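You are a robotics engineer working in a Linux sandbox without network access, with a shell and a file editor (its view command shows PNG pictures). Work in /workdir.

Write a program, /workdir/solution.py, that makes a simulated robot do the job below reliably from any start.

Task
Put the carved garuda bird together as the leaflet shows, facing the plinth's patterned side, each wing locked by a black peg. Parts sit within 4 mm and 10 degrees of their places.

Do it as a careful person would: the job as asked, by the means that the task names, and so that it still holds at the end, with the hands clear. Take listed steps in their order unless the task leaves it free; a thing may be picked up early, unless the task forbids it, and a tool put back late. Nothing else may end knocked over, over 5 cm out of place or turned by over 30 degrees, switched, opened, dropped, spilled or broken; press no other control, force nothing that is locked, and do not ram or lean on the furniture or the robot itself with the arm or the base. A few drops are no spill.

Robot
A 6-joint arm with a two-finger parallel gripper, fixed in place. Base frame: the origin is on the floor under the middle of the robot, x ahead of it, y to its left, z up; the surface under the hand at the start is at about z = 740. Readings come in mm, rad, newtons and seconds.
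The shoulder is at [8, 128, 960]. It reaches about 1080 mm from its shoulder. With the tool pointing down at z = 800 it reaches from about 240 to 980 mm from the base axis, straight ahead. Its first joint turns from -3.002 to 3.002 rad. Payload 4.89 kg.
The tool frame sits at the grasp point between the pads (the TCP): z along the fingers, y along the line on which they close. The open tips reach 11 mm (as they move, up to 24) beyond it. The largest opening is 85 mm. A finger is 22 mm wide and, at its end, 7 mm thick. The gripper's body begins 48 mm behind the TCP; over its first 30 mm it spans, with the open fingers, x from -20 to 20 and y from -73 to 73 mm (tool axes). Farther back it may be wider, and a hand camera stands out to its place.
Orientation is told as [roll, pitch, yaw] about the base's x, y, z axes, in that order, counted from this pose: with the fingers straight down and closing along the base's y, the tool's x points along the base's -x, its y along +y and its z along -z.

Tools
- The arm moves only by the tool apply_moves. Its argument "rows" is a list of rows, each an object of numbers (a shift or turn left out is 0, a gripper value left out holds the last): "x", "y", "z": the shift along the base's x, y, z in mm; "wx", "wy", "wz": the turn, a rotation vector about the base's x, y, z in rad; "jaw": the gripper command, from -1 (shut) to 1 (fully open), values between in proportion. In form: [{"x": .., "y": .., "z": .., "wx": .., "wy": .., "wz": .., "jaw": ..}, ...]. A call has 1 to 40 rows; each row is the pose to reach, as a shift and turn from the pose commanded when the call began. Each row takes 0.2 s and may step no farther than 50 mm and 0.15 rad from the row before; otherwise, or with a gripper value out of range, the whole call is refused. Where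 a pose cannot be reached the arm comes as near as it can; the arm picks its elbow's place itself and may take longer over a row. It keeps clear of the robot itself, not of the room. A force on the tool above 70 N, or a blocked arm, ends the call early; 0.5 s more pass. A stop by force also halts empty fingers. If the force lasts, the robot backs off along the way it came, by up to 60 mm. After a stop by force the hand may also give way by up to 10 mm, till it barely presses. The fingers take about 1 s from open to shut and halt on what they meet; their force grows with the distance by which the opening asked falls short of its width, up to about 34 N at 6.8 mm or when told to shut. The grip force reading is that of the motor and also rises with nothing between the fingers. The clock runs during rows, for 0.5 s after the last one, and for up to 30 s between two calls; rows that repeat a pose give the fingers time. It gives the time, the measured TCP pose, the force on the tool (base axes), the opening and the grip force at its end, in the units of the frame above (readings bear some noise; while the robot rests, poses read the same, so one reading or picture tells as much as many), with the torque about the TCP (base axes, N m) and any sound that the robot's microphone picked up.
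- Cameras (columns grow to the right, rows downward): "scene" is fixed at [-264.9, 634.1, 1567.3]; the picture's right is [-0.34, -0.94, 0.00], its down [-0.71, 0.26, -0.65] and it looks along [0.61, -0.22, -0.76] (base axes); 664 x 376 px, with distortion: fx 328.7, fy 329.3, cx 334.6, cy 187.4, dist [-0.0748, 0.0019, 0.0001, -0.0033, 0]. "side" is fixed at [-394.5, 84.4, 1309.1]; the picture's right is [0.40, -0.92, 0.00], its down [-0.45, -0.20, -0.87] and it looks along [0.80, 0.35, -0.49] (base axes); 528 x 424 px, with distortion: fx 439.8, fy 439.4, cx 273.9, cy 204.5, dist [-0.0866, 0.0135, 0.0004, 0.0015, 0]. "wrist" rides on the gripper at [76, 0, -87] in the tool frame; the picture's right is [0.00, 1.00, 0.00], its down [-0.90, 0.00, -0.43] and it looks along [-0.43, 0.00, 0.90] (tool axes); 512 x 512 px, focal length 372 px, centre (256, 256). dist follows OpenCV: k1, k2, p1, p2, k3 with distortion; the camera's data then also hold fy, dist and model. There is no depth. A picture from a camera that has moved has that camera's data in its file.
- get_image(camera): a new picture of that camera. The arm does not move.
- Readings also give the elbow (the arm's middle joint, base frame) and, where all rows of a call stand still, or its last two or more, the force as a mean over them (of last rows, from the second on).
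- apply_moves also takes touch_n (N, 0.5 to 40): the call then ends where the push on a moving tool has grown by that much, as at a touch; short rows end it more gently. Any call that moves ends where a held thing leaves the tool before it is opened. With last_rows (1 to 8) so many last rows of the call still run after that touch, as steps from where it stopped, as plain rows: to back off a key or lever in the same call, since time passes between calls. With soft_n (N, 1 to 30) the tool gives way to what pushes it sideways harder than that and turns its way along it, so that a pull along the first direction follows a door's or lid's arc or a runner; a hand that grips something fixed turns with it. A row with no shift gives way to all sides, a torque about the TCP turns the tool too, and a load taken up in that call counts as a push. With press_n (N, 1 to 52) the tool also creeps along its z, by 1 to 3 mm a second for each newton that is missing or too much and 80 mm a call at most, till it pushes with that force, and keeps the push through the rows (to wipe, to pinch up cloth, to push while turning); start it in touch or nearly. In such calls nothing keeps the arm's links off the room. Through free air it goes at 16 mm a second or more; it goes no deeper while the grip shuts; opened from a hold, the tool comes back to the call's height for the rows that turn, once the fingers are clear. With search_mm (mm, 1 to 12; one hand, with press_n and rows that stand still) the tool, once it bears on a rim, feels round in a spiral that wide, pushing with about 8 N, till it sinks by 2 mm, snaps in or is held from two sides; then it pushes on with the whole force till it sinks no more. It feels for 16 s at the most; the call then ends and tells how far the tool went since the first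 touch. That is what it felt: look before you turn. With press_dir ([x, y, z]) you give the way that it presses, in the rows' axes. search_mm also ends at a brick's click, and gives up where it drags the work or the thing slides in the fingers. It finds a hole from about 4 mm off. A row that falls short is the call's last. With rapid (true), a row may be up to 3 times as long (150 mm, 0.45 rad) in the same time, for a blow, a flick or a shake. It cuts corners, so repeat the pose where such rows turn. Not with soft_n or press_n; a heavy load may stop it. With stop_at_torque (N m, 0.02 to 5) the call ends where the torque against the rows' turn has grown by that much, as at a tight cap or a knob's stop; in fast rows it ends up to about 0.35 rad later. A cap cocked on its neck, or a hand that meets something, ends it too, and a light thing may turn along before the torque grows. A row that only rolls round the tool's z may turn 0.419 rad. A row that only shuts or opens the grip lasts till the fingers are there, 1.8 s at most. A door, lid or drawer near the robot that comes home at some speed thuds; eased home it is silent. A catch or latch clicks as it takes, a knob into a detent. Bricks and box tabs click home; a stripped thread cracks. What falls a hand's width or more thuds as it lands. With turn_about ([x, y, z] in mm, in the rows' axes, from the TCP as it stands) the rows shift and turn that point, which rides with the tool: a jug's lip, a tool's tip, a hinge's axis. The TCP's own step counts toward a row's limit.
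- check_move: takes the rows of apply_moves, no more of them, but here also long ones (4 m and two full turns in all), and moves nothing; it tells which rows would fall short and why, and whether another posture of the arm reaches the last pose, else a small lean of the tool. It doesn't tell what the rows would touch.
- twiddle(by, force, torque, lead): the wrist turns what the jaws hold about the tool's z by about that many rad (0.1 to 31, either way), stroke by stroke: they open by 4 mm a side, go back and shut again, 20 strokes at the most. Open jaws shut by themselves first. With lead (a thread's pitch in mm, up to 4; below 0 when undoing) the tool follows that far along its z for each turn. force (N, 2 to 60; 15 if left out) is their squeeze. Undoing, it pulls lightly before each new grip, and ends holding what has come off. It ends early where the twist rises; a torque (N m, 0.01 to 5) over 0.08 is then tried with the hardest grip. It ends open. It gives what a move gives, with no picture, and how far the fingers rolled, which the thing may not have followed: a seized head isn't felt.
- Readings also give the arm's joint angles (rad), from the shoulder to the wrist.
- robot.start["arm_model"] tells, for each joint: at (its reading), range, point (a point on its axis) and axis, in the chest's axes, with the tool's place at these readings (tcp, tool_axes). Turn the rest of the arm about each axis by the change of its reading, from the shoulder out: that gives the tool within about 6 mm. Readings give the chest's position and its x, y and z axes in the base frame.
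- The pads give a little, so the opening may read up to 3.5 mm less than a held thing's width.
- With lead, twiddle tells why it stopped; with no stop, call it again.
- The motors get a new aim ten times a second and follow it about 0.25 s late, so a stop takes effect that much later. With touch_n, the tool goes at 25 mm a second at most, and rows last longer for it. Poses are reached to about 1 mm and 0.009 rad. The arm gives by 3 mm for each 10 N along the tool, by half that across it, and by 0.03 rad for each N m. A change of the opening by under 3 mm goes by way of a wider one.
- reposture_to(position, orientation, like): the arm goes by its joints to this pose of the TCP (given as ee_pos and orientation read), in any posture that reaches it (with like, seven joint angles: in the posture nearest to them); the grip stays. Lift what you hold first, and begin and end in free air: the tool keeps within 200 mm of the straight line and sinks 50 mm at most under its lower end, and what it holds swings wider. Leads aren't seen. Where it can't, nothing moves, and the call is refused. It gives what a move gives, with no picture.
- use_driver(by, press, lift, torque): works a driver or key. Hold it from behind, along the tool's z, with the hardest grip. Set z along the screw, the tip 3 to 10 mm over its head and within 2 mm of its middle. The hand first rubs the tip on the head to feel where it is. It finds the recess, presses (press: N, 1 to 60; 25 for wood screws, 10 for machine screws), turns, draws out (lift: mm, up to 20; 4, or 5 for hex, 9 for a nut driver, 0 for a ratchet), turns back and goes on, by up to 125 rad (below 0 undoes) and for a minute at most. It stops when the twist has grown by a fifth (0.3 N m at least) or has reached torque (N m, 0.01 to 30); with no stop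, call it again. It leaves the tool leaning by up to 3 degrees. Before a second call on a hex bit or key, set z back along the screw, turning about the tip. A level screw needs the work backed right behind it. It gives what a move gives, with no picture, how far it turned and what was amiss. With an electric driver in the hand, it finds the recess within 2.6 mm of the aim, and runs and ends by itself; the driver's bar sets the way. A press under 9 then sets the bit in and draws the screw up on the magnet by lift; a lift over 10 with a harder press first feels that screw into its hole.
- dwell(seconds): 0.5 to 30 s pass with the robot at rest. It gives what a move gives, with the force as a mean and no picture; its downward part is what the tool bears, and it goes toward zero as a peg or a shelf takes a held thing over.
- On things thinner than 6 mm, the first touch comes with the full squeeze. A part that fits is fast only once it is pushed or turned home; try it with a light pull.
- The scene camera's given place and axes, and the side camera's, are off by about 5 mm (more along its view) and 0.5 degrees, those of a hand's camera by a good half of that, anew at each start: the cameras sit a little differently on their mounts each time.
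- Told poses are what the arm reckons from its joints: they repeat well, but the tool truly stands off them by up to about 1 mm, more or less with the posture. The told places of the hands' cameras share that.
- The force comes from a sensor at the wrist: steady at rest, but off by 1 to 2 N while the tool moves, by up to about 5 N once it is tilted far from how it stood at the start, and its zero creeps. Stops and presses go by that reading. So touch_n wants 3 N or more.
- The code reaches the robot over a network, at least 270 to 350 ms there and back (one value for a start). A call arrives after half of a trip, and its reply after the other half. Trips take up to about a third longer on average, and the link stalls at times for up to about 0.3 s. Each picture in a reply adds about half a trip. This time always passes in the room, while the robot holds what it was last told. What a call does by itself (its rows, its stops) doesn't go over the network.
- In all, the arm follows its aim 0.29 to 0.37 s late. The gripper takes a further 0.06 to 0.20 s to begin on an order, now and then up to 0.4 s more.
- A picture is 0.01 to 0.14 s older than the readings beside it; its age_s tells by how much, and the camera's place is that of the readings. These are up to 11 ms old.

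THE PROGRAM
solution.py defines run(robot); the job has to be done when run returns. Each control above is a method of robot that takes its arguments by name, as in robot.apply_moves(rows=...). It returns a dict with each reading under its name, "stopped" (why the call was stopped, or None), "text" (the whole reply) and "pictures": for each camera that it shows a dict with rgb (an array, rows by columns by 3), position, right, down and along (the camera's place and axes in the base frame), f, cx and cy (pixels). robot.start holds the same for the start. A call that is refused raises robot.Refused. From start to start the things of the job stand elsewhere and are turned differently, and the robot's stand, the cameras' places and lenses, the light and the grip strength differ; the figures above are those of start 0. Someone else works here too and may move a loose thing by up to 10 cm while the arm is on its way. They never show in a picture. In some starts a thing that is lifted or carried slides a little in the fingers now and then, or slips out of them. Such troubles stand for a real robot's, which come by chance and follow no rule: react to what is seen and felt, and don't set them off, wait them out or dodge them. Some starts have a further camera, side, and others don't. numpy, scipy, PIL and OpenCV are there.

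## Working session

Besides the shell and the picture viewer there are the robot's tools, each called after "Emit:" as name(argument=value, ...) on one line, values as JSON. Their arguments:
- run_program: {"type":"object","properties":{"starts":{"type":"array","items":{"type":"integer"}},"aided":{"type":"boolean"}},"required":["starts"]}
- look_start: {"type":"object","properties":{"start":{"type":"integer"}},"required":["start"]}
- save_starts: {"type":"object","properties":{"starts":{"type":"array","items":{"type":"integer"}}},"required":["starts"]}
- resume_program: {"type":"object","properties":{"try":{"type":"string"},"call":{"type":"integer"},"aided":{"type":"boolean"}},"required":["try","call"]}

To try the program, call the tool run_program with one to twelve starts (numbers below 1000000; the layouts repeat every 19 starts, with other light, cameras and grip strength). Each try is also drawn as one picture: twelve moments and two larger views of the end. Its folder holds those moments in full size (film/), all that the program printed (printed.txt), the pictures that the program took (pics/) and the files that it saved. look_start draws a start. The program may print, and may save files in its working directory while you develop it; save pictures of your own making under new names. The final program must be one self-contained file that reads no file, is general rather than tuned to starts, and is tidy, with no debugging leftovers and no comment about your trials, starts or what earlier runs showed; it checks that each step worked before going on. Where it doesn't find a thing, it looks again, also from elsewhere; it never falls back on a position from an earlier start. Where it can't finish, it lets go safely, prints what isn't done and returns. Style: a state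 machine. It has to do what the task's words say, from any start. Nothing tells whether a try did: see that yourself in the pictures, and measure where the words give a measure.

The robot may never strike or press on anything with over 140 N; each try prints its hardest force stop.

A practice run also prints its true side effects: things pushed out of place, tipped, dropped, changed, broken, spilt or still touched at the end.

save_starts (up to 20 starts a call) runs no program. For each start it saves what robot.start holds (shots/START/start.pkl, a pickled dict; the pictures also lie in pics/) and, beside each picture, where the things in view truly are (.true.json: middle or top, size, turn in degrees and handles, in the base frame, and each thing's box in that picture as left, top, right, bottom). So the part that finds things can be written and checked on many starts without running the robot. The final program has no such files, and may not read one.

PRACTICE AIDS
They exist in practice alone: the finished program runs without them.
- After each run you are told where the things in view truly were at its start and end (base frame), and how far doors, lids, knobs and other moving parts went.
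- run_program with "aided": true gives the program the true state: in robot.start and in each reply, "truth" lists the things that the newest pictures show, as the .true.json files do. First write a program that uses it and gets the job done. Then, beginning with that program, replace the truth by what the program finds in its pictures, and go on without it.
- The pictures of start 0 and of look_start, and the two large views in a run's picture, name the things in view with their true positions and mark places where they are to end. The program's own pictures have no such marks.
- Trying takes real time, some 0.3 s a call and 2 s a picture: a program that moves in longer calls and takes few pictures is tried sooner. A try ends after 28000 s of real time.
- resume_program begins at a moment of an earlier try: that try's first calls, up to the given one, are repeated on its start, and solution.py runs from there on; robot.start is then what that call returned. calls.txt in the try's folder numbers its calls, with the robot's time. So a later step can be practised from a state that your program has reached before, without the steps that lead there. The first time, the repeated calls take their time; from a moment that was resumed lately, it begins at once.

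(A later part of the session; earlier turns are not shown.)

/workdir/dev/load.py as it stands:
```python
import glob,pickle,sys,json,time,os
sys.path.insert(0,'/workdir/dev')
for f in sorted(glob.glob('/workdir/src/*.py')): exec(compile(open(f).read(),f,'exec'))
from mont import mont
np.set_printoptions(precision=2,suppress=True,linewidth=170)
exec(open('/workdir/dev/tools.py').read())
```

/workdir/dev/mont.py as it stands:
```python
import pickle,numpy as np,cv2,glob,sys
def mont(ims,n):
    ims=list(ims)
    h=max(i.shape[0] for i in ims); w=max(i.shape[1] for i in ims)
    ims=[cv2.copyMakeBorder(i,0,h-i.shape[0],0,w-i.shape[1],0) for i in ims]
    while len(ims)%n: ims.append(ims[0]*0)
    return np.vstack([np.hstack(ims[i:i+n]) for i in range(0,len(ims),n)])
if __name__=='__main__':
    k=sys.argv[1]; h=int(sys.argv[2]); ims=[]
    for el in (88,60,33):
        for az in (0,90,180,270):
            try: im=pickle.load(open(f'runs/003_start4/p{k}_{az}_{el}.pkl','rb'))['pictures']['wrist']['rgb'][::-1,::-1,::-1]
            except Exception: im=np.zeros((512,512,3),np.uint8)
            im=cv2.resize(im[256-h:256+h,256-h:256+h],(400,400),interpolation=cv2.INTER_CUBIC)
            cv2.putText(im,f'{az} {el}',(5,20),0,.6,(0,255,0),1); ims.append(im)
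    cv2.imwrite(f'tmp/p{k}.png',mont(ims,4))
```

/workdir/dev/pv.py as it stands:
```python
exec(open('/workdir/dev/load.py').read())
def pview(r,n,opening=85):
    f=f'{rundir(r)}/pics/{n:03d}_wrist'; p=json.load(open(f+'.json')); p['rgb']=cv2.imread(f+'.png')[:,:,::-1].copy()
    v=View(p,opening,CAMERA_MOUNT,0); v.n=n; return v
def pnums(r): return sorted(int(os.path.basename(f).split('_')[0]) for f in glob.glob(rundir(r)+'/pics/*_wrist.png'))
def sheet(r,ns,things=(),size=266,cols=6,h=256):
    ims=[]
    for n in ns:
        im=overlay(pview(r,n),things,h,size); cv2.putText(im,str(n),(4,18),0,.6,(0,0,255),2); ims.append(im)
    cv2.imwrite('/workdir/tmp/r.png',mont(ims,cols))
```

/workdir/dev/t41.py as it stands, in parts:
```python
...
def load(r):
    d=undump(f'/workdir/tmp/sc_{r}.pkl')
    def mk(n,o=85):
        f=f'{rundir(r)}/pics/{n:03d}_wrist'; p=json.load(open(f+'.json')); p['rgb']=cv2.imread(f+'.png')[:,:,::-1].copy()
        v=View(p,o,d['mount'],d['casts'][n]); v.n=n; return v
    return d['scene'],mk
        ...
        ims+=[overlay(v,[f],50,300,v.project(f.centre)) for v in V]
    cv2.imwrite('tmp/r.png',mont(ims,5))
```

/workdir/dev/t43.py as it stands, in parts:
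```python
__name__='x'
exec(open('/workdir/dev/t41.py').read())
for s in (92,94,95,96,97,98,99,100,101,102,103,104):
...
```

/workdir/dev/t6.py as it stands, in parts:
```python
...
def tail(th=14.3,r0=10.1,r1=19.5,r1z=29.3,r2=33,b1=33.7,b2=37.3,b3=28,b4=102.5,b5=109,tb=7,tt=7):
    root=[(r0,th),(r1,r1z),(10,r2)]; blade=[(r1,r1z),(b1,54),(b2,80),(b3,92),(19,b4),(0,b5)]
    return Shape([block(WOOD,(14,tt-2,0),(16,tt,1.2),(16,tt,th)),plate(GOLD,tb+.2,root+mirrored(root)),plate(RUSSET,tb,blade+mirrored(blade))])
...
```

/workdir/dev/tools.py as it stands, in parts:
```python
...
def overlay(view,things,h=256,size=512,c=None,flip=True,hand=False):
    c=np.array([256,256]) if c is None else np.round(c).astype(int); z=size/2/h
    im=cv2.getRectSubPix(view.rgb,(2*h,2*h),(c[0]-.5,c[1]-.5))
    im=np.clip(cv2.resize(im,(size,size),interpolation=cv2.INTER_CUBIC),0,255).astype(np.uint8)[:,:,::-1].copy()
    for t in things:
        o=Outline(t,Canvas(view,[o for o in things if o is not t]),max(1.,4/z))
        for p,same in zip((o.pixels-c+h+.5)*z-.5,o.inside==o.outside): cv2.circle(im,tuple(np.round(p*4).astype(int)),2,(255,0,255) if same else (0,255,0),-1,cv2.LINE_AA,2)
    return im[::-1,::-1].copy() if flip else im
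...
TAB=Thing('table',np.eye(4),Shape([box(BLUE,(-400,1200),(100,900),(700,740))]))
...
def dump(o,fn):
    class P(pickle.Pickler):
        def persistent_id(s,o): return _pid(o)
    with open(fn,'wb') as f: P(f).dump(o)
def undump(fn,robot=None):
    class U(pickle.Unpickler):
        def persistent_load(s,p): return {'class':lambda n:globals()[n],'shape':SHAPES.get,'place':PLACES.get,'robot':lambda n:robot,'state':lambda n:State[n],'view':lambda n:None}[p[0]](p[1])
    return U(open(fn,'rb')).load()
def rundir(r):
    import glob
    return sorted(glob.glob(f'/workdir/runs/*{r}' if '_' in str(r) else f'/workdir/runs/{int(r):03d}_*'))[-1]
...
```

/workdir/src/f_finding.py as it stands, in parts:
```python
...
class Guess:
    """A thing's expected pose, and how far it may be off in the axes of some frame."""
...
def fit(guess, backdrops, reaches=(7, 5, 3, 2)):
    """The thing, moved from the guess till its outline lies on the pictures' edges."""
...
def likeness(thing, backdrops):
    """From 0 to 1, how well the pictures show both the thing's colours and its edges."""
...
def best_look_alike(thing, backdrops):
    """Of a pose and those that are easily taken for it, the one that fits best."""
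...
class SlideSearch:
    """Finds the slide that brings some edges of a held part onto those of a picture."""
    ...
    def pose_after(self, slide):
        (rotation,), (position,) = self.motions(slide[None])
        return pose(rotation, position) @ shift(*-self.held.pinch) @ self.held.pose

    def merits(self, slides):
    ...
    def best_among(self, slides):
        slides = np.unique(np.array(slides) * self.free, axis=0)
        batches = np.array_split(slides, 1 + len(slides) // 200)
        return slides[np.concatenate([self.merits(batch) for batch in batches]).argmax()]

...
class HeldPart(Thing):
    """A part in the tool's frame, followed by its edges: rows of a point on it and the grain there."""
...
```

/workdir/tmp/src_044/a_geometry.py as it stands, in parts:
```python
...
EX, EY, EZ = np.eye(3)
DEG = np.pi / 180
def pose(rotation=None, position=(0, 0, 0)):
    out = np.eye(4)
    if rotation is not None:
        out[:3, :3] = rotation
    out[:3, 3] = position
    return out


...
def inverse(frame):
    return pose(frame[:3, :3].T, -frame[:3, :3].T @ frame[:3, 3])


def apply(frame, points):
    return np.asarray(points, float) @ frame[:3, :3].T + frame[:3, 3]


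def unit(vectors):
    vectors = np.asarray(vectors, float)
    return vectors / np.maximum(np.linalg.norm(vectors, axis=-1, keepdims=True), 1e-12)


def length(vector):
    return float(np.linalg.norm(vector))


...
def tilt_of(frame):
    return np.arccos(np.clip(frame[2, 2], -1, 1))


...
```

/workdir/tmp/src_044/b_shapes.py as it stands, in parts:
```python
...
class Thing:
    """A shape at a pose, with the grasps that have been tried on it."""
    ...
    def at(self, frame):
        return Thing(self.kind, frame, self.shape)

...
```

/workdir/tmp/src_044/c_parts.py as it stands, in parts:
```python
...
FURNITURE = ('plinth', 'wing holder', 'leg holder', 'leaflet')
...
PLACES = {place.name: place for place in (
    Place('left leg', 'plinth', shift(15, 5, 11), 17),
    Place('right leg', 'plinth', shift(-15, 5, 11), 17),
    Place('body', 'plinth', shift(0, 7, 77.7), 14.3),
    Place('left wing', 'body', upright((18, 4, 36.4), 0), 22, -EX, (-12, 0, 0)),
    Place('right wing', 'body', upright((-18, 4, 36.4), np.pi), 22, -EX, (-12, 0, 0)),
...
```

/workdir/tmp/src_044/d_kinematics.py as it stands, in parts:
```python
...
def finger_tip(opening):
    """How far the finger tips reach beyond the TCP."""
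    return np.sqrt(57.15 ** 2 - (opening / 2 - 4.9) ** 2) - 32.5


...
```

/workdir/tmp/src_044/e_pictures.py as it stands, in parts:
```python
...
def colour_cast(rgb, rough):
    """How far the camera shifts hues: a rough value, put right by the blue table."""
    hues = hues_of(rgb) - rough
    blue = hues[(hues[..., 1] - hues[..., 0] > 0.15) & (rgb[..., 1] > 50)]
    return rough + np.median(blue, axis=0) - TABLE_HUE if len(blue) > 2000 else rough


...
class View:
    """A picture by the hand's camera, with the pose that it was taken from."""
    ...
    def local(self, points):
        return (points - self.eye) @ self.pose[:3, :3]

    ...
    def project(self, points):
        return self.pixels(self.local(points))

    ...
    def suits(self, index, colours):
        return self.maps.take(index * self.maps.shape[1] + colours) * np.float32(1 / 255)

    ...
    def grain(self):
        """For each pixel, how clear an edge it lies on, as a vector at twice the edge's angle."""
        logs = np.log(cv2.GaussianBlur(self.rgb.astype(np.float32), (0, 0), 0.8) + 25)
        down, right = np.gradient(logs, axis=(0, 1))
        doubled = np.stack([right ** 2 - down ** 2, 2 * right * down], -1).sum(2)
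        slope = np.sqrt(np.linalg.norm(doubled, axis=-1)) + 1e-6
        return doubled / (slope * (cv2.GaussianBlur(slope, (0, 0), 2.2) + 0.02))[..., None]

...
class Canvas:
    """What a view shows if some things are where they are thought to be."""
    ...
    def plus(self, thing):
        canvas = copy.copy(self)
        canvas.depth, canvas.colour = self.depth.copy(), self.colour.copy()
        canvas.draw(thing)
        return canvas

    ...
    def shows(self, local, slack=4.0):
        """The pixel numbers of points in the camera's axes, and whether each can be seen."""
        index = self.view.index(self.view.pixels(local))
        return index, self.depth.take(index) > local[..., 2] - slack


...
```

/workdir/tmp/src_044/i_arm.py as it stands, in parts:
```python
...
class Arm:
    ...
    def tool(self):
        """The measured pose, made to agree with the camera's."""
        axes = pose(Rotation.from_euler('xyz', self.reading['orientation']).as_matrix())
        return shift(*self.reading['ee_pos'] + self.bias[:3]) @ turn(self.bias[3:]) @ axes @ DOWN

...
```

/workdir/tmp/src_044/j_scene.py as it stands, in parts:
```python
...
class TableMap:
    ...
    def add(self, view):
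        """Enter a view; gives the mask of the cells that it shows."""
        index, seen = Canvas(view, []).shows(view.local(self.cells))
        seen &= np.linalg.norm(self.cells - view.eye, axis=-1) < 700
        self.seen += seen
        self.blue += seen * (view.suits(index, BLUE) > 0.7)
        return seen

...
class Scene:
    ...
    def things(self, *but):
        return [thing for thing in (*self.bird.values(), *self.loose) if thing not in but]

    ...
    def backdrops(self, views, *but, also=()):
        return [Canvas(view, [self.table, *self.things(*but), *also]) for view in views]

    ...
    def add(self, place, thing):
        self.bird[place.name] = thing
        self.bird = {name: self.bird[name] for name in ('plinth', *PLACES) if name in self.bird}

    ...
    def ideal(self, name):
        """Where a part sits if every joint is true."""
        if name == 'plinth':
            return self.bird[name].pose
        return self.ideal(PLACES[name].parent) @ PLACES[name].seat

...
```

```bash
cd /workdir && python3 dev/t40.py 044_start101 && rm -f tmp/r.png && cat > dev/t44.py <<'E'
__name__='x'
exec(open('/workdir/dev/t41.py').read())
r='044_start101'; scene,mk=load(r); tail=[t for t in scene.loose if t.kind=='tail'][0]; ims=[]
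scene.loose=[t for t in scene.loose if t.kind in FURNITURE+('tail',)]
for m in pnums(r)[18:]:
    v=mk(m)
    if unit(v.local(tail.centre))[2]>.88 and length(v.eye-tail.centre)<480:
        im=overlay(v,[tail],256,250); cv2.putText(im,f'{m}',(4,18),0,.6,(0,0,255),2); ims.append(im)
print(len(ims)); cv2.imwrite('tmp/r.png',mont(ims[-30:],6))
E
python3 dev/t44.py
```

```text
044_start101 missing [] ['wing holder [793.4 444.8 753. ] yaw -24.6 tilt 0.0', 'wing [778.4 506.8 792.6] yaw 155.3 tilt 0.5', 'wing [827.6 379.7 792.8] yaw -24.5 tilt 0.3', 'tail [691.2 436.8 807.2] yaw -25.2 tilt 0.3', 'peg [239.1 524.1 767.3] yaw -0.6 tilt 0.0', 'peg [180.9 776.7 747.8] yaw 93.5 tilt 90.4']
18
```

View /workdir/tmp/r.png

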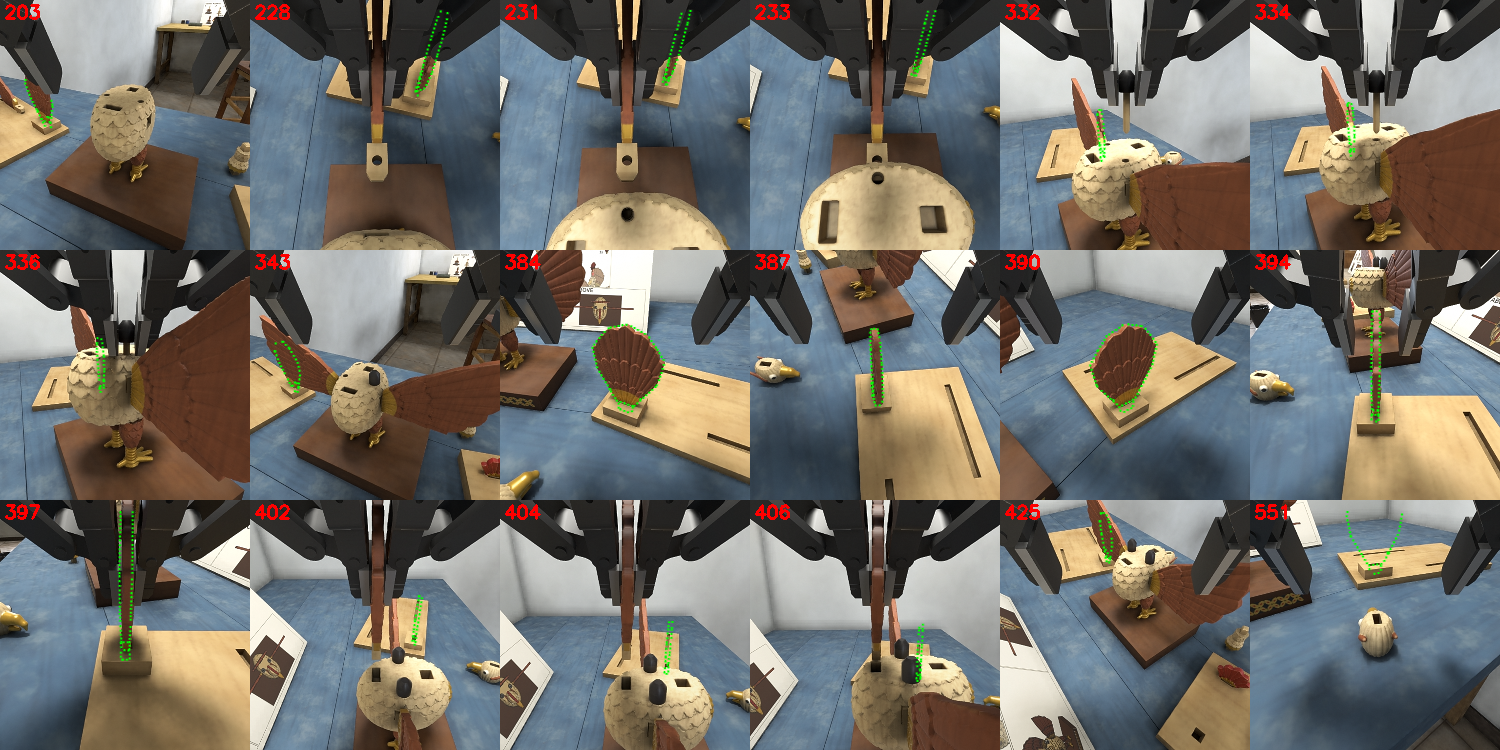

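```bash
cd /workdir && rm -f tmp/r.png && python3 -c "
exec(open('dev/pv.py').read())
r='044_start101'
ns=[k for k in pnums(r) if k>=402][:35]
sheet(r, ns, size=228, cols=7)
"
```

```text
(no output)
```

View /workdir/tmp/r.png

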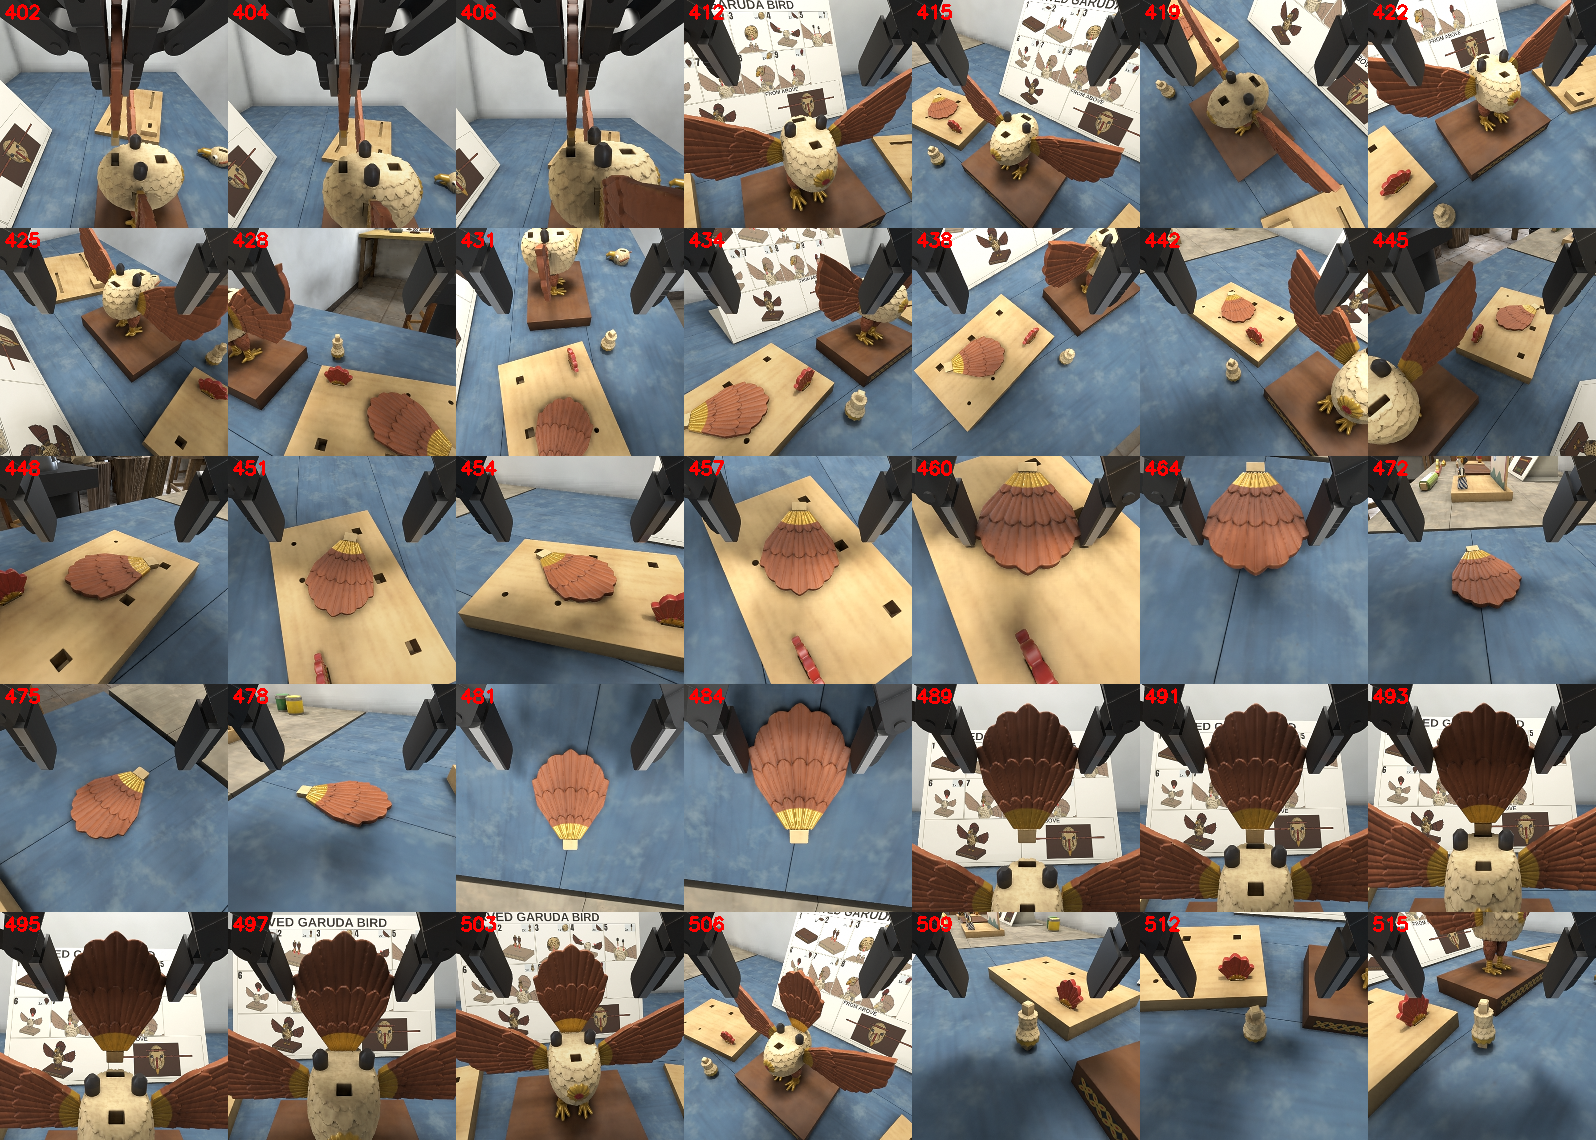

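```bash
cd /workdir && sed -n '/^# Following a part/,$p' src/f_finding.py; sed -n '/^def blindness/,/^def above_table/p;/^def grasps_of/,/^def room_to_open/p' src/h_grasps.py; sed -n 1,36p src/h_grasps.py; sed -n '/^PLACES/,$p' src/c_parts.py; rm -f tmp/r.png; python3 - <<'E'
__name__='x'
exec(open('/workdir/dev/t41.py').read())
r='044_start101'; scene,mk=load(r); tail=[t for t in scene.loose if t.kind=='tail'][0]
V=[mk(n) for n in (384,387,390)]; tail.pose=best_look_alike(tail,scene.backdrops(V,tail,*[t for t in scene.loose if t.kind=='wing'])).pose
v0=mk(397,4); h=inverse(v0.tool)@tail.pose; ims=[]
for n in (397,402,404,406):
    v=mk(n,4); t=tail.at(v.tool@h); print(n,v.tool[:3,3],t.pose[:3,3], v.tool[:3,2])
    ims.append(overlay(v,[],70,380,v.project(t.pose[:3,3]+10*EZ)))
for n in (397,402,404,406):
    v=mk(n,4); t=tail.at(v.tool@h); ims.append(overlay(v,[t],70,380,v.project(t.pose[:3,3]+10*EZ)))
cv2.imwrite('tmp/r.png',mont(ims,4))
E
```

```text
# Following a part that may slide in the fingers.
# ----------------------------------------------------------------------------

def lattice(*axes):
    return np.array(list(itertools.product(*axes)))


# A slide: mm down, across and between the pads; degrees about their normal; twist; roll.
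SLIDE_SPREAD = np.array([6, 6, 2, 10, 10, 10])
FINE_SLIDES = lattice(*[(0, -1, 1)] * 6) * (0.4, 0.4, 0.3, 0.8, 3, 2)
FLAT_SLIDES = lattice(np.r_[-1.8:13:0.6], np.r_[-4:4.1:0.8], [0], np.r_[-24:24.1:1.2], [0], [0])
FAR_SLIDES = lattice(np.r_[-2:26:1.2], np.r_[-12:12.1:1.2], [0], np.r_[-48:48.1:2.4], [0], [0])
SKEW_SLIDES = lattice([0], [0], (-0.8, 0, 0.8), [0], range(-18, 19, 3), range(-18, 19, 3))
POOR_MATCH = 0.45


class SlideSearch:
    """Finds the slide that brings some edges of a held part onto those of a picture."""

    def __init__(self, held, edges, view, grain):
        self.held, self.view, self.grain = held, view, grain
        self.camera = inverse(view.pose) @ view.tool
        down, axis = -unit((held.up + view.tool[2, :3]) * (1, 0, 1)), held.pose[:3, 2]
        self.ways = np.array([down, np.cross(EY, down), EY])
        self.spins = np.array([axis, np.cross(EY, axis)]) * DEG
        self.swing = 0.1 + abs(held.up @ self.ways[1])
        self.free = np.array([1, 1, 1, 1, held.kind in TWISTING, held.kind in ROLLING])
        self.points = (apply(held.pose, edges[:, :3]) - held.pinch).astype(np.float32)
        self.wanted = (edges[:, 3:] / np.linalg.norm(edges[:, 3:], axis=1).sum()).astype(np.float32)

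    def motions(self, slides):
        turns = (Rotation.from_rotvec(slides[:, 3:4] * DEG * EY)
                 * Rotation.from_rotvec(slides[:, 4:] @ self.spins))
        return turns.as_matrix(), self.held.pinch + slides[:, :3] @ self.ways

    def pose_after(self, slide):
        (rotation,), (position,) = self.motions(slide[None])
        return pose(rotation, position) @ shift(*-self.held.pinch) @ self.held.pose

    def merits(self, slides):
        rotations, positions = self.motions(slides)
        turns = (np.swapaxes(rotations, 1, 2) @ self.camera[:3, :3].T).astype(np.float32)
        local = self.points @ turns + apply(self.camera, positions)[:, None].astype(np.float32)
        found = cv2.remap(self.grain, self.view.pixels(local).astype(np.float32), None, cv2.INTER_LINEAR)
        oddness = (np.linalg.norm(slides / SLIDE_SPREAD, axis=1)
                   + (slides[:, 1] / (0.5 + self.swing * np.abs(slides[:, 0]))) ** 2)
        if self.held.kind == 'peg':
            # A change of light makes the thin peg look smaller or larger, as one of distance does.
            distance = length(apply(self.camera, self.points[::20].mean(0) + self.held.pinch))
            oddness += 2 * np.abs(np.linalg.norm(local[:, ::20].mean(1), axis=1) - distance)
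        return found.reshape(len(slides), -1) @ self.wanted.ravel() - 0.02 * oddness

    def best_among(self, slides):
        slides = np.unique(np.array(slides) * self.free, axis=0)
        batches = np.array_split(slides, 1 + len(slides) // 200)
        return slides[np.concatenate([self.merits(batch) for batch in batches]).argmax()]

    def refined(self, slide):
        for size in (1, 1, 0.5, 0.5, 0.25, 0.25):
            slide = self.best_among(slide + FINE_SLIDES * size)
        return slide

    def best(self):
        """The part's pose after the best slide, and how well the edges match then."""
        flat = FLAT_SLIDES[np.abs(FLAT_SLIDES[:, 1]) < 0.7 + self.swing * np.abs(FLAT_SLIDES[:, 0])]
        orders = [(flat, SKEW_SLIDES, flat), (SKEW_SLIDES, flat, SKEW_SLIDES)]
        found = []
        for sweeps in orders if self.held.kind in TWISTING else [(flat,)]:
            best = np.zeros(6)
            for steps in sweeps:
                best = self.best_among(best * ~steps.any(0) + steps)
            found.append(self.refined(best))
        best = self.best_among(found)
        merit = self.merits(best[None])[0]
        if merit < POOR_MATCH:
            # Thin parts show too few edges to tell a wide swing from a chance match.
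            widest = 10 if self.held.kind in THIN else 90
            far = self.refined(self.best_among(FAR_SLIDES[np.abs(FAR_SLIDES[:, 3]) < widest]))
            if self.merits(far[None])[0] > merit + 0.12:
                best = far
        return self.pose_after(best), self.merits(best[None])[0]


class HeldPart(Thing):
    """A part in the tool's frame, followed by its edges: rows of a point on it and the grain there."""

    def __init__(self, part, point, backdrop):
        view = backdrop.view
        super().__init__(part.kind, inverse(view.tool) @ part.pose)
        self.pinch, self.up = apply(self.pose, point), view.tool[2, :3]
        self.first_edges = np.vstack([self.edges_seen(backdrop), self.edges_known(backdrop)])
        self.last_edges, self.grains = None, []

    def edges_seen(self, backdrop):
        """The clearest edges that a picture shows on the part."""
        view = backdrop.view
        depth, grain = backdrop.plus(self.at(view.tool @ self.pose)).depth, view.grain()
        depth[depth >= backdrop.depth] = 1e4
        depth = np.where(depth < 1e4, depth, cv2.erode(depth, None))
        clearness = np.linalg.norm(grain, axis=-1) * (depth < 1e4)
        rows, columns = np.nonzero(clearness > 0.4)
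        best = np.argsort((0.7 * grain[..., 0] - clearness)[rows, columns])[:900]
        rows, columns = rows[best], columns[best]
        rays = np.c_[(np.c_[columns, rows] - view.middle) / view.focal, np.ones(len(rows))]
        points = apply(inverse(view.tool @ self.pose) @ view.pose, rays * depth[rows, columns, None])
        return np.c_[points, grain[rows, columns]]

    def edges_known(self, backdrop):
        """The shape's own outline, which stands in for what a holder hides."""
        view = backdrop.view
        outline = Outline(self.at(view.tool @ self.pose), Canvas(view, []), 2.0)
        x, y = outline.normals.T
        weights = np.where(backdrop.shows(view.local(outline.points), 1.0)[1], 1.5, 6.0)
        return np.c_[apply(inverse(view.tool @ self.pose), outline.points),
                     (x * x - y * y) * weights, 2 * x * y * weights]

    def match(self, edges, backdrop, grain):
        """The pose that suits those of some edges that are in sight, and how well."""
        view = backdrop.view
        edges = edges[backdrop.shows(view.local(apply(view.tool @ self.pose, edges[:, :3])), 1.0)[1]]
        # Edges that run along the fingers tell little of a slide.
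        edges[:, 3:] *= 0.65 - 0.35 * unit(edges[:, 3:])[:, :1]
        return SlideSearch(self, edges, view, grain).best() if len(edges) >= 30 else (self.pose, 0.0)

    def track(self, backdrop, touching=False):
        """Find how the part has slid since it was last seen; gives how well it matches then."""
        view, edges = backdrop.view, self.first_edges
        if self.last_edges is not None:
            moved, match = self.match(self.last_edges, backdrop, view.grain())
            if np.abs(apply(moved - self.pose, self.shape.vertices)).max() > 0.8:
                edges, self.grains = np.vstack([edges, self.last_edges]), []
            elif touching:
                return match
        # While the part sits still, its edges add up from picture to picture; others do not.
        self.grains.append(view.grain())
        self.pose, match = self.match(edges, backdrop, np.mean(self.grains, axis=0))
        self.up, self.last_edges = view.tool[2, :3], self.edges_seen(backdrop)
        return match
def blindness(grasp, place):
    """How much worse a grasp is because the fingers or the part itself hide its tenon."""
    camera = grasp.frame @ CAMERA_MOUNT
    tip, pinch = apply(inverse(camera), [place.tip, grasp.point])
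    slant = np.arccos(unit(place.tip - camera[:3, 3]) @ place.way)
    return (8 * ramp(tip[1] / tip[2] - pinch[1] / pinch[2], -0.08, 0.05)
            + 3 * ramp(slant, 47 * DEG, 30 * DEG) * (place.kind in OVERHANGING))


def above_table(tool, opening):
def grasps_of(part):
    """The grasps that keep the hand above the table, the best and least tried first."""
    grasps, sunk = [], max(0.0, TABLE_Z - part.vertices[:, 2].min())
    for point, axis, width, cost in PINCHES[part.kind]:
        for closing in closing_lines(part, axis):
            across = unit(np.cross(closing, -EZ if abs(closing[2]) < 0.6 else EY))
            pinch = pose(np.c_[across, closing, np.cross(across, closing)], point)
            for angle, (x, back, extra) in itertools.product(range(0, 360, 15), PAD_SPOTS):
                frame = pinch @ turn(angle * DEG * EY) @ shift(-x, 0, back - finger_tip(width))
                tool = part.pose @ frame
                if tool[2, 2] < 0 and above_table(tool, width) + sunk > 0.7:
                    price = cost + extra + lean_cost(tool) + 3 * abs(tool[2, 1])
                    grasps.append(Grasp(frame, np.array(point, float), width, price))
    for grasp in grasps:
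        grasp.cost += 2 * max(0, sum(map(grasp.is_like, part.tried)) - 1)
    return sorted(grasps, key=lambda grasp: grasp.cost)


def room_to_open(part, grasp, space, extras, skew=0.0):


# ----------------------------------------------------------------------------
# Grasps that suit both where a part lies and where it is to go.
# ----------------------------------------------------------------------------

# Where a part can be pinched: the middle, the line of closing (None for any line across
# a round part), the width, and how much worse than the best pinch that is.
PINCHES = {
    'leg': [((0, 0, 57), None, 22, 0), ((0, 0, 73), None, 8, 4)],
    'body': [((0, 0, 32), EX, 56, 0), ((0, 0, 20), EX, 56, 2),
             *[((x, y, 28), EZ, 56, 2) for x, y in ((0, -25), (0, 25), (-14, 0), (14, 0),
                                                    (-10, -23), (10, -23), (-10, 23), (10, 23))]],
    'wing': [((48, 0, 14), EY, 7, 0), ((65, 0, 30), EY, 7, 1), ((85, 0, 35), EY, 7, 2),
             ((100, 0, 62), EY, 7, 4), ((66, 0, 15), (-0.54, 0, 0.84), 68, 4),
             ((1, 0, 0), EZ, 12, 3)],
    'peg': [((0, 0, 37.5), None, 12, 0), ((0, 0, 16), None, 5, 5), ((0, 0, 7), None, 5, 8),
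            ((0, 0, 23.5), EZ, 47, 7)],
    'tail': [((0, 0, 62), EY, 7, 0), ((0, 0, 80), EY, 7, 1), ((0, 0, 97), EY, 7, 3),
             ((0, 0, 78), EX, 75, 4), ((0, 0, 7), EX, 16, 7)],
    'neck': [((0, 0, 37), None, 20, 0), ((0, 0, 18), None, 25, 3), ((0, 0, 28), EZ, 56, 7)],
    'head': [((0, 0, 16), EX, 34, 0), ((0, -10, 14), EY, 60, 3), ((0, 0, 16), EZ, 32, 3)],
    'crest': [((0, 0, 28), EY, 7, 0), ((0, 0, 28), EX, 42, 4), ((0, 0, 5), EX, 14, 6),
              ((0, 0, 22.5), EZ, 45, 7)]}

# Where on the pad the pinch lies: across it, back from its tip, and how much worse that is.
PAD_SPOTS = [(0, 14, 0), (0, 9, 0.2), (0, 6, 0.5), (0, 4, 1), (0, 2.2, 3),
             *[(side * x, back, cost) for side in SIDES
               for x, back, cost in ((5, 4, 1.2), (7.7, 3.3, 1.5), (9.5, 1.5, 5))]]
APPROACH = 45.0
STAND_OFF = 25.0
LOOSE_DEPTH = {'peg': 12.0}
OVERHANGING = ('tail', 'neck', 'crest')


class Grasp:
PLACES = {place.name: place for place in (
    Place('left leg', 'plinth', shift(15, 5, 11), 17),
    Place('right leg', 'plinth', shift(-15, 5, 11), 17),
    Place('body', 'plinth', shift(0, 7, 77.7), 14.3),
    Place('left wing', 'body', upright((18, 4, 36.4), 0), 22, -EX, (-12, 0, 0)),
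    Place('right wing', 'body', upright((-18, 4, 36.4), np.pi), 22, -EX, (-12, 0, 0)),
    Place('left peg', 'body', shift(18, 4, 24), 32),
    Place('right peg', 'body', shift(-18, 4, 24), 32),
    Place('tail', 'body', shift(0, 26, 42), 14),
    Place('neck', 'body', shift(0, -20, 43.2), 12.8),
    Place('head', 'neck', shift(0, 0, 44.4), 11.6),
    Place('crest', 'head', upright((0, 0, 21), np.pi / 2), 11))}
397 [696.42 434.71 823.41] [691.01 437.24 751.98] [-0.46  0.21 -0.86]
402 [510.53 549.74 970.37] [516.47 548.84 898.94] [ 0.5  -0.08 -0.86]
404 [504.46 550.25 961.77] [527.55 546.78 894.  ] [ 0.69 -0.11 -0.71]
406 [503.71 551.01 940.66] [534.47 546.11 876.11] [ 0.77 -0.12 -0.63]
```

View /workdir/tmp/r.png

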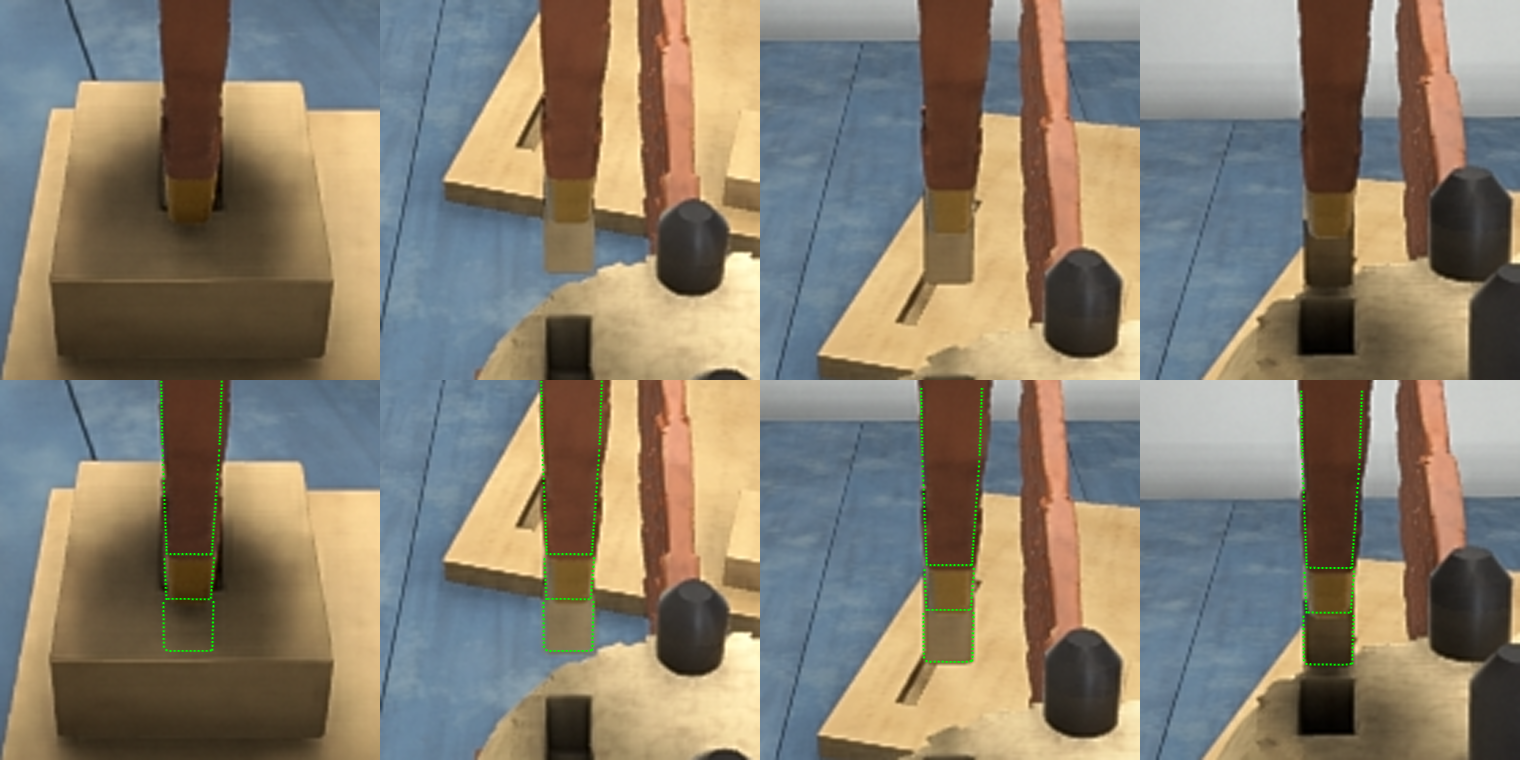

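```bash
cd /workdir && ls holds | wc -l; ls holds | sed 's/.*_//' | sort | uniq -c | sort -rn | head -12; ls holds | head -5; grep -l holds dev/*.py | xargs ls -lt; for f in $(grep -l holds dev/*.py | xargs ls -t | head -3); do echo "--- $f"; cat $f; done; ls runs | tr '\n' ' '; df -h . | tail -1
```

```text
470
     98 wing.pkl
     95 leg.pkl
     85 peg.pkl
     45 body.pkl
     40 neck.pkl
     36 tail.pkl
     36 head.pkl
     35 crest.pkl
028_start0_186_body.pkl
028_start0_217_wing.pkl
028_start0_278_wing.pkl
028_start0_306_wing.pkl
028_start0_334_wing.pkl
-rw-r--r-- 1 agent agent 1247 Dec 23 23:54 dev/t34.py
-rw-r--r-- 1 agent agent 1304 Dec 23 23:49 dev/t24.py
-rw-r--r-- 1 agent agent 1335 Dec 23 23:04 dev/mk24.py
--- dev/t34.py
exec(open('/workdir/dev/load.py').read())
def bd(d):
    p=dict(d['pic']); p['rgb']=cv2.imdecode(p['rgb'],1); v=View(p,d['opening'],d['mount'],colour_cast(p['rgb'],np.zeros(2)))
    return Canvas(v,[TAB]+[Thing(*t) for t in d['things'] if length(t[1][:3,3]-v.tool[:3,3])<220])
ims=[]
for f in ('032_start56_171_wing','032_start56_215_wing','032_start56_259_wing'):
    S=pickle.load(open(f'holds/{f}.pkl','rb')); b=bd(S['pick']); H=HeldPart(Thing(S['kind'],b.view.tool@S['pose']),S['point'],b); ims.append(overlay(b.view,[],130,260))
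    d=S['views'][0]; b=bd(d); v=b.view; e=H.first_edges.copy(); e[:,3:]*=0.65-0.35*unit(e[:,3:])[:,:1]; ss=SlideSearch(H,e,v,v.grain()); ims.append(overlay(b.view,[],130,260))
    T=min([x for x in d['truth'] if NAMES.get(x['name'])=='wing'],key=lambda x:length(v.tool[:3,3]-x['centre'])); print(f,T['tilt'])
    for p0 in range(-72,25,12):
        sl=np.array(list(itertools.product(np.arange(-1.8,13,.6),np.arange(-4,4.1,.8),[0],np.arange(p0-6,p0+6,1.2),[0],[0]))); s=ss.best_among(sl); t=H.at(v.tool@ss.pose_after(s))
        print('  ',s[[0,1,3]],f'm {ss.merits(s[None])[0]:.2f} err {length(apply(t.pose,TC["wing"])-T["centre"]):.1f} like {likeness(t,[b]):.2f}')
cv2.imwrite('/workdir/tmp/r.png',mont(ims,6))
--- dev/t24.py
exec(open('/workdir/dev/load.py').read())
# replay the tracker through all cached holds: t24.py kinds...
cv2.setNumThreads(1); E=collections.defaultdict(list); colour_maps=lambda *a:None
exec(os.environ.get('X',''))
def bd(d):
    p=dict(d['pic']); p['rgb']=cv2.imdecode(p['rgb'],1); v=View(p,d['opening'],d['mount'],0)
    return Canvas(v,[TAB]+[Thing(*t) for t in d['things'] if length(t[1][:3,3]-v.tool[:3,3])<220])
for f in sorted(sum((glob.glob(f'holds/*{k}*.pkl') for k in sys.argv[1:]),[])):
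    S=pickle.load(open(f,'rb')); b=bd(S['pick']); H=HeldPart(Thing(S['kind'],b.view.tool@S['pose']),S['point'],b); out=[]; bad=0
    for d in S['views']:
        b=bd(d); mer=H.track(b,d['touch']); t=H.at(b.view.tool@H.pose); cc=apply(t.pose,TC[t.kind])
        T=[x for x in d['truth'] or [] if NAMES.get(x['name'])==t.kind]
        if not T: continue
        T=min(T,key=lambda x:length(cc-x['centre']))
        e=(abs(tilt_of(t.pose)/DEG-T['tilt']),length(cc-T['centre']),mer); E[t.kind,d['touch']].append(e)
        out.append(f"{'T' if d['touch'] else ''}{e[0]:.0f}°{e[1]:.1f}m{mer*100:.0f}"); bad|=e[0]>3 or e[1]>2.7
    if bad: print(f[6:-4],*out)
for k,v in sorted(E.items()): v=np.array(v); k[1] or print(k,len(v),v.mean(0),'good merits',np.percentile(v[(v[:,0]<3)&(v[:,1]<2.7),2],(0,3,10,50)))
--- dev/mk24.py
exec(open('/workdir/dev/load.py').read())
# cache the recorded holds in holds/
import re
os.makedirs('holds',exist_ok=True)
def pack(r,n):
    d=undump(f'runs/{r}/v/{n:04d}.pkl',None); j=d['job']
    return dict(n=n,pic=d['pic'],opening=d['opening'],mount=d['mount'],truth=d['truth'],things=[(t.kind,t.pose) for t in j.scene.things()],goal=j.plan.goal),j
for f in sorted(glob.glob('runs/*/log.txt')):
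    r=f.split('/')[1]; S=None; touch=False
    if glob.glob(f'holds/{r}_*'): continue
    for l in list(open(f))+['== PICK']:
        if l.startswith('== '):
            st=l.split()[1]
            if st in('PICK','RECOVER'):
                if S and S['views']: pickle.dump(S,open(f"holds/{r}_{S['views'][0]['n']}_{S['kind']}.pkl",'wb'))
                S=dict(r=r,views=[]) if st=='PICK' else None
        m=re.match(r'\s+#(\d+) look',l)
        if m:
            n=int(m[1])
            if st=='PICK': n0=n
        m=re.match(r'\s+#(\d+) move.* t(\S+) ->',l)
        if m: touch=st=='PRESS' or m[2]=='5'
        m=re.match(r'\s+held (\S+) \S+ (\w+)',l)
        if m and S and st!='SET_DOWN' and len(S['views'])<7:
            v,j=pack(r,n); v['touch']=touch
            if not S['views']: S.update(kind=m[2],pick=pack(r,n0)[0],pose=j.arm.held.pose,point=j.plan.grasp.point,place=j.plan.place.name)
            S['views'].append(v)
040_start74 041_start83 041_start88 043_start100 043_start101 043_start102 043_start103 043_start104 043_start92 043_start94 043_start95 043_start96 043_start97 043_start98 043_start99 044_start101 044_start102 /dev/vda        252G  4.8G   77G   6% /
```

```bash
cd /workdir && cat > dev/mk45.py <<'E'
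__name__='x'
exec(open('/workdir/dev/t41.py').read())
r='044_start101'; scene,mk=load(r); tail=[t for t in scene.loose if t.kind=='tail'][0]; D=undump(f'tmp/sc_{r}.pkl')
scene.loose=[t for t in scene.loose if t.kind not in('wing','leg','body','peg','tail')]
for n,p in list(PLACES.items())[:7]: scene.add(p,Thing(p.kind,scene.ideal(n)))
tail=best_look_alike(tail,scene.backdrops([mk(n) for n in (384,387,390)]))
v0=mk(397,5); g=inverse(tail.pose)@v0.tool; print(g[:3,3],g[:3,3]+g[:3,2]*(finger_tip(7)-14))
point=np.array([0,0,62.])
pinch=pose(v0.tool[:3,:3],apply(tail.pose,point)); tail=fit(Guess(tail,(0.5,0.7,0.1),(0.3,0.1,2),pinch),scene.backdrops([v0]))
h=inverse(v0.tool)@tail.pose
def pack(n,touch=False):
    f=f'{rundir(r)}/pics/{n:03d}_wrist'; p=json.load(open(f+'.json')); p['rgb']=cv2.imencode('.png',cv2.imread(f+'.png')[:,:,::-1].copy())[1]
    t=tail.at(mk(n).tool@h)
    return dict(n=n,pic=p,opening=5,mount=D['mount'],touch=touch,things=[(t.kind,t.pose) for t in scene.things()],truth=[dict(name='fan-shaped tail',centre=apply(t.pose,TC['tail']),tilt=tilt_of(t.pose)/DEG)])
pickle.dump(dict(r=r,kind='tail',pick=pack(397),pose=h,point=point,views=[pack(402),pack(404),pack(406,True)]),open(f'holds/{r}_402_tail.pkl','wb'))
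E
python3 dev/mk45.py; time python3 dev/t24.py tail crest
```

```text
[ 5.98 -0.06 71.43] [ 0.63 -0.09 62.24]
028_start1_674_crest 0°1.8m85 0°2.9m82 T0°2.1m146 1°2.0m81 T0°2.2m137
031_start39_474_crest 7°1.0m51 0°0.9m49 T0°0.3m63
044_start101_402_tail 14°12.4m45 7°13.6m39 T21°13.6m74
('crest', False) 74 [0.56 1.09 0.68] good merits [0.45 0.49 0.55 0.68]
('tail', False) 76 [0.55 1.36 0.55] good merits [0.33 0.36 0.4  0.55]
real	0m58.287s
user	1m26.340s
sys	0m0.375s
```

```bash
cd /workdir && (OMP_NUM_THREADS=1 python3 dev/t24.py leg body wing peg neck head > tmp/t24_base.txt 2>&1 &) ; sleep 5; cat > dev/t46.py <<'E'
exec(open('/workdir/dev/load.py').read())
def bd(d):
    p=dict(d['pic']); p['rgb']=cv2.imdecode(p['rgb'],1); v=View(p,d['opening'],d['mount'],colour_cast(p['rgb'],np.zeros(2)))
    return Canvas(v,[TAB]+[Thing(*t) for t in d['things'] if length(t[1][:3,3]-v.tool[:3,3])<220])
def paint(t,b):
    c=b.plus(t); idx=np.flatnonzero(c.depth<b.depth); col=c.colour.take(idx); s=b.view.suits(idx,col)
    return {int(k):(int((col==k).sum()),round(float(s[col==k].mean()),2)) for k in set(col)}
for f in sys.argv[1:]:
    S=pickle.load(open(f'holds/{f}.pkl','rb')); b=bd(S['pick']); H=HeldPart(Thing(S['kind'],b.view.tool@S['pose']),S['point'],b)
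    d=S['views'][0]; b=bd(d); v=b.view; e=H.first_edges.copy(); e=e[b.shows(v.local(apply(v.tool@H.pose,e[:,:3])),1.)[1]]; e[:,3:]*=0.65-0.35*unit(e[:,3:])[:,:1]; ss=SlideSearch(H,e,v,v.grain())
    print(f)
    for p0 in range(-24,25,3):
        sl=np.array(list(itertools.product(np.arange(-1.8,13,.6),np.arange(-4,4.1,.8),[0],np.arange(p0-1.5,p0+1.5,.5),[0],[0]))); s=ss.best_among(sl); t=H.at(v.tool@ss.pose_after(s))
        print('  ',s[[0,1,3]],f'm {ss.merits(s[None])[0]:.2f} like {likeness(t,[b]):.2f}',paint(t,b))
E
python3 dev/t46.py 044_start101_402_tail 031_start39_474_crest
```

```text
044_start101_402_tail
   [  5.4  -0.  -23. ] m 0.23 like 0.70 {1: (34, 0.47), 3: (6719, 0.79)}
   [  6.6  -0.  -21. ] m 0.30 like 0.65 {1: (102, 0.26), 3: (6590, 0.79)}
   [  5.4   0.8 -19.5] m 0.28 like 0.65 {1: (153, 0.28), 3: (6791, 0.79), 5: (1, 0.0)}
   [ 12.   -0.  -16.5] m 0.25 like 0.61 {1: (138, 0.89), 3: (6076, 0.78), 5: (18, 0.01)}
   [  2.4  -0.  -12.5] m 0.28 like 0.66 {1: (221, 0.43), 3: (6833, 0.8), 5: (110, 0.45)}
   [ 9. -0. -9.] m 0.28 like 0.66 {1: (239, 0.73), 3: (6471, 0.79), 5: (127, 0.05)}
   [ 4.8 -0.  -5.5] m 0.30 like 0.70 {1: (276, 0.79), 3: (6864, 0.79), 5: (193, 0.36)}
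   [ 1.2 -0.  -2. ] m 0.34 like 0.75 {1: (344, 0.8), 3: (6809, 0.8), 5: (269, 0.56)}
   [-0. -0.  0.] m 0.41 like 0.73 {1: (388, 0.73), 3: (6746, 0.8), 5: (306, 0.54)}
   [-0.  -0.   1.5] m 0.36 like 0.71 {1: (404, 0.61), 3: (6740, 0.8), 5: (349, 0.47)}
   [ 6.6 -0.   6.5] m 0.31 like 0.55 {1: (443, 0.6), 3: (6768, 0.79), 5: (389, 0.0)}
   [ 7.2 -0.8  9. ] m 0.32 like 0.53 {1: (478, 0.6), 3: (6629, 0.79), 5: (424, 0.0)}
   [12.   0.8 13. ] m 0.40 like 0.48 {1: (517, 0.47), 3: (6372, 0.75), 5: (454, 0.0)}
   [12.6 -0.8 14.5] m 0.42 like 0.47 {1: (520, 0.47), 3: (6156, 0.76), 5: (489, 0.0)}
   [12.  -1.6 16.5] m 0.41 like 0.48 {1: (568, 0.47), 3: (6054, 0.78), 5: (536, 0.0)}
   [12.6  2.4 19.5] m 0.32 like 0.50 {1: (638, 0.74), 3: (6332, 0.74), 5: (596, 0.0)}
   [ 1.2 -0.  23. ] m 0.30 like 0.64 {1: (793, 0.58), 3: (6556, 0.82), 5: (795, 0.2)}
031_start39_474_crest
   [  3.6  -0.  -23. ] m 0.31 like 0.45 {4: (2362, 0.64)}
   [  3.6  -0.  -22.5] m 0.30 like 0.44 {4: (2372, 0.64), 5: (1, 0.0)}
   [  5.4  -0.8 -19.5] m 0.28 like 0.44 {4: (2263, 0.63)}
   [  6.6   0.8 -14. ] m 0.37 like 0.49 {1: (16, 0.01), 4: (2241, 0.6), 5: (6, 0.0)}
   [  6.6   0.8 -12.5] m 0.40 like 0.40 {1: (32, 0.0), 4: (2239, 0.6), 5: (6, 0.0)}
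   [ 12.    2.4 -10.5] m 0.38 like 0.41 {1: (32, 0.69), 4: (2130, 0.55), 5: (16, 0.0)}
   [12.6  1.6 -5.5] m 0.32 like 0.43 {1: (80, 0.6), 4: (2096, 0.56), 5: (38, 0.0)}
   [ 0.6 -0.  -2. ] m 0.43 like 0.63 {1: (153, 0.8), 4: (2408, 0.65), 5: (35, 0.0)}
   [-0.  -0.  -0.5] m 0.47 like 0.62 {1: (172, 0.72), 4: (2435, 0.64), 5: (15, 0.0)}
   [ 0.6 -0.   1.5] m 0.44 like 0.59 {1: (188, 0.63), 4: (2411, 0.65), 5: (36, 0.0)}
   [-0.6 -0.   6.5] m 0.47 like 0.56 {1: (251, 0.51), 4: (2488, 0.63), 5: (2, 0.0)}
   [-0.  -0.   7.5] m 0.46 like 0.53 {1: (249, 0.54), 4: (2467, 0.64), 5: (22, 0.0)}
   [ 1.2 -0.  11. ] m 0.36 like 0.50 {1: (288, 0.58), 4: (2469, 0.62), 5: (3, 0.0)}
   [ 2.4 -0.  15.5] m 0.36 like 0.53 {1: (322, 0.62), 4: (2438, 0.62), 5: (22, 0.0)}
   [ 2.4 -0.  16.5] m 0.35 like 0.54 {1: (337, 0.63), 4: (2440, 0.62), 5: (22, 0.0)}
   [10.2 -0.  21.5] m 0.27 like 0.42 {1: (343, 0.57), 4: (2220, 0.56), 5: (10, 0.0)}
   [10.8 -0.8 22.5] m 0.27 like 0.40 {1: (347, 0.6), 4: (2198, 0.56)}
```

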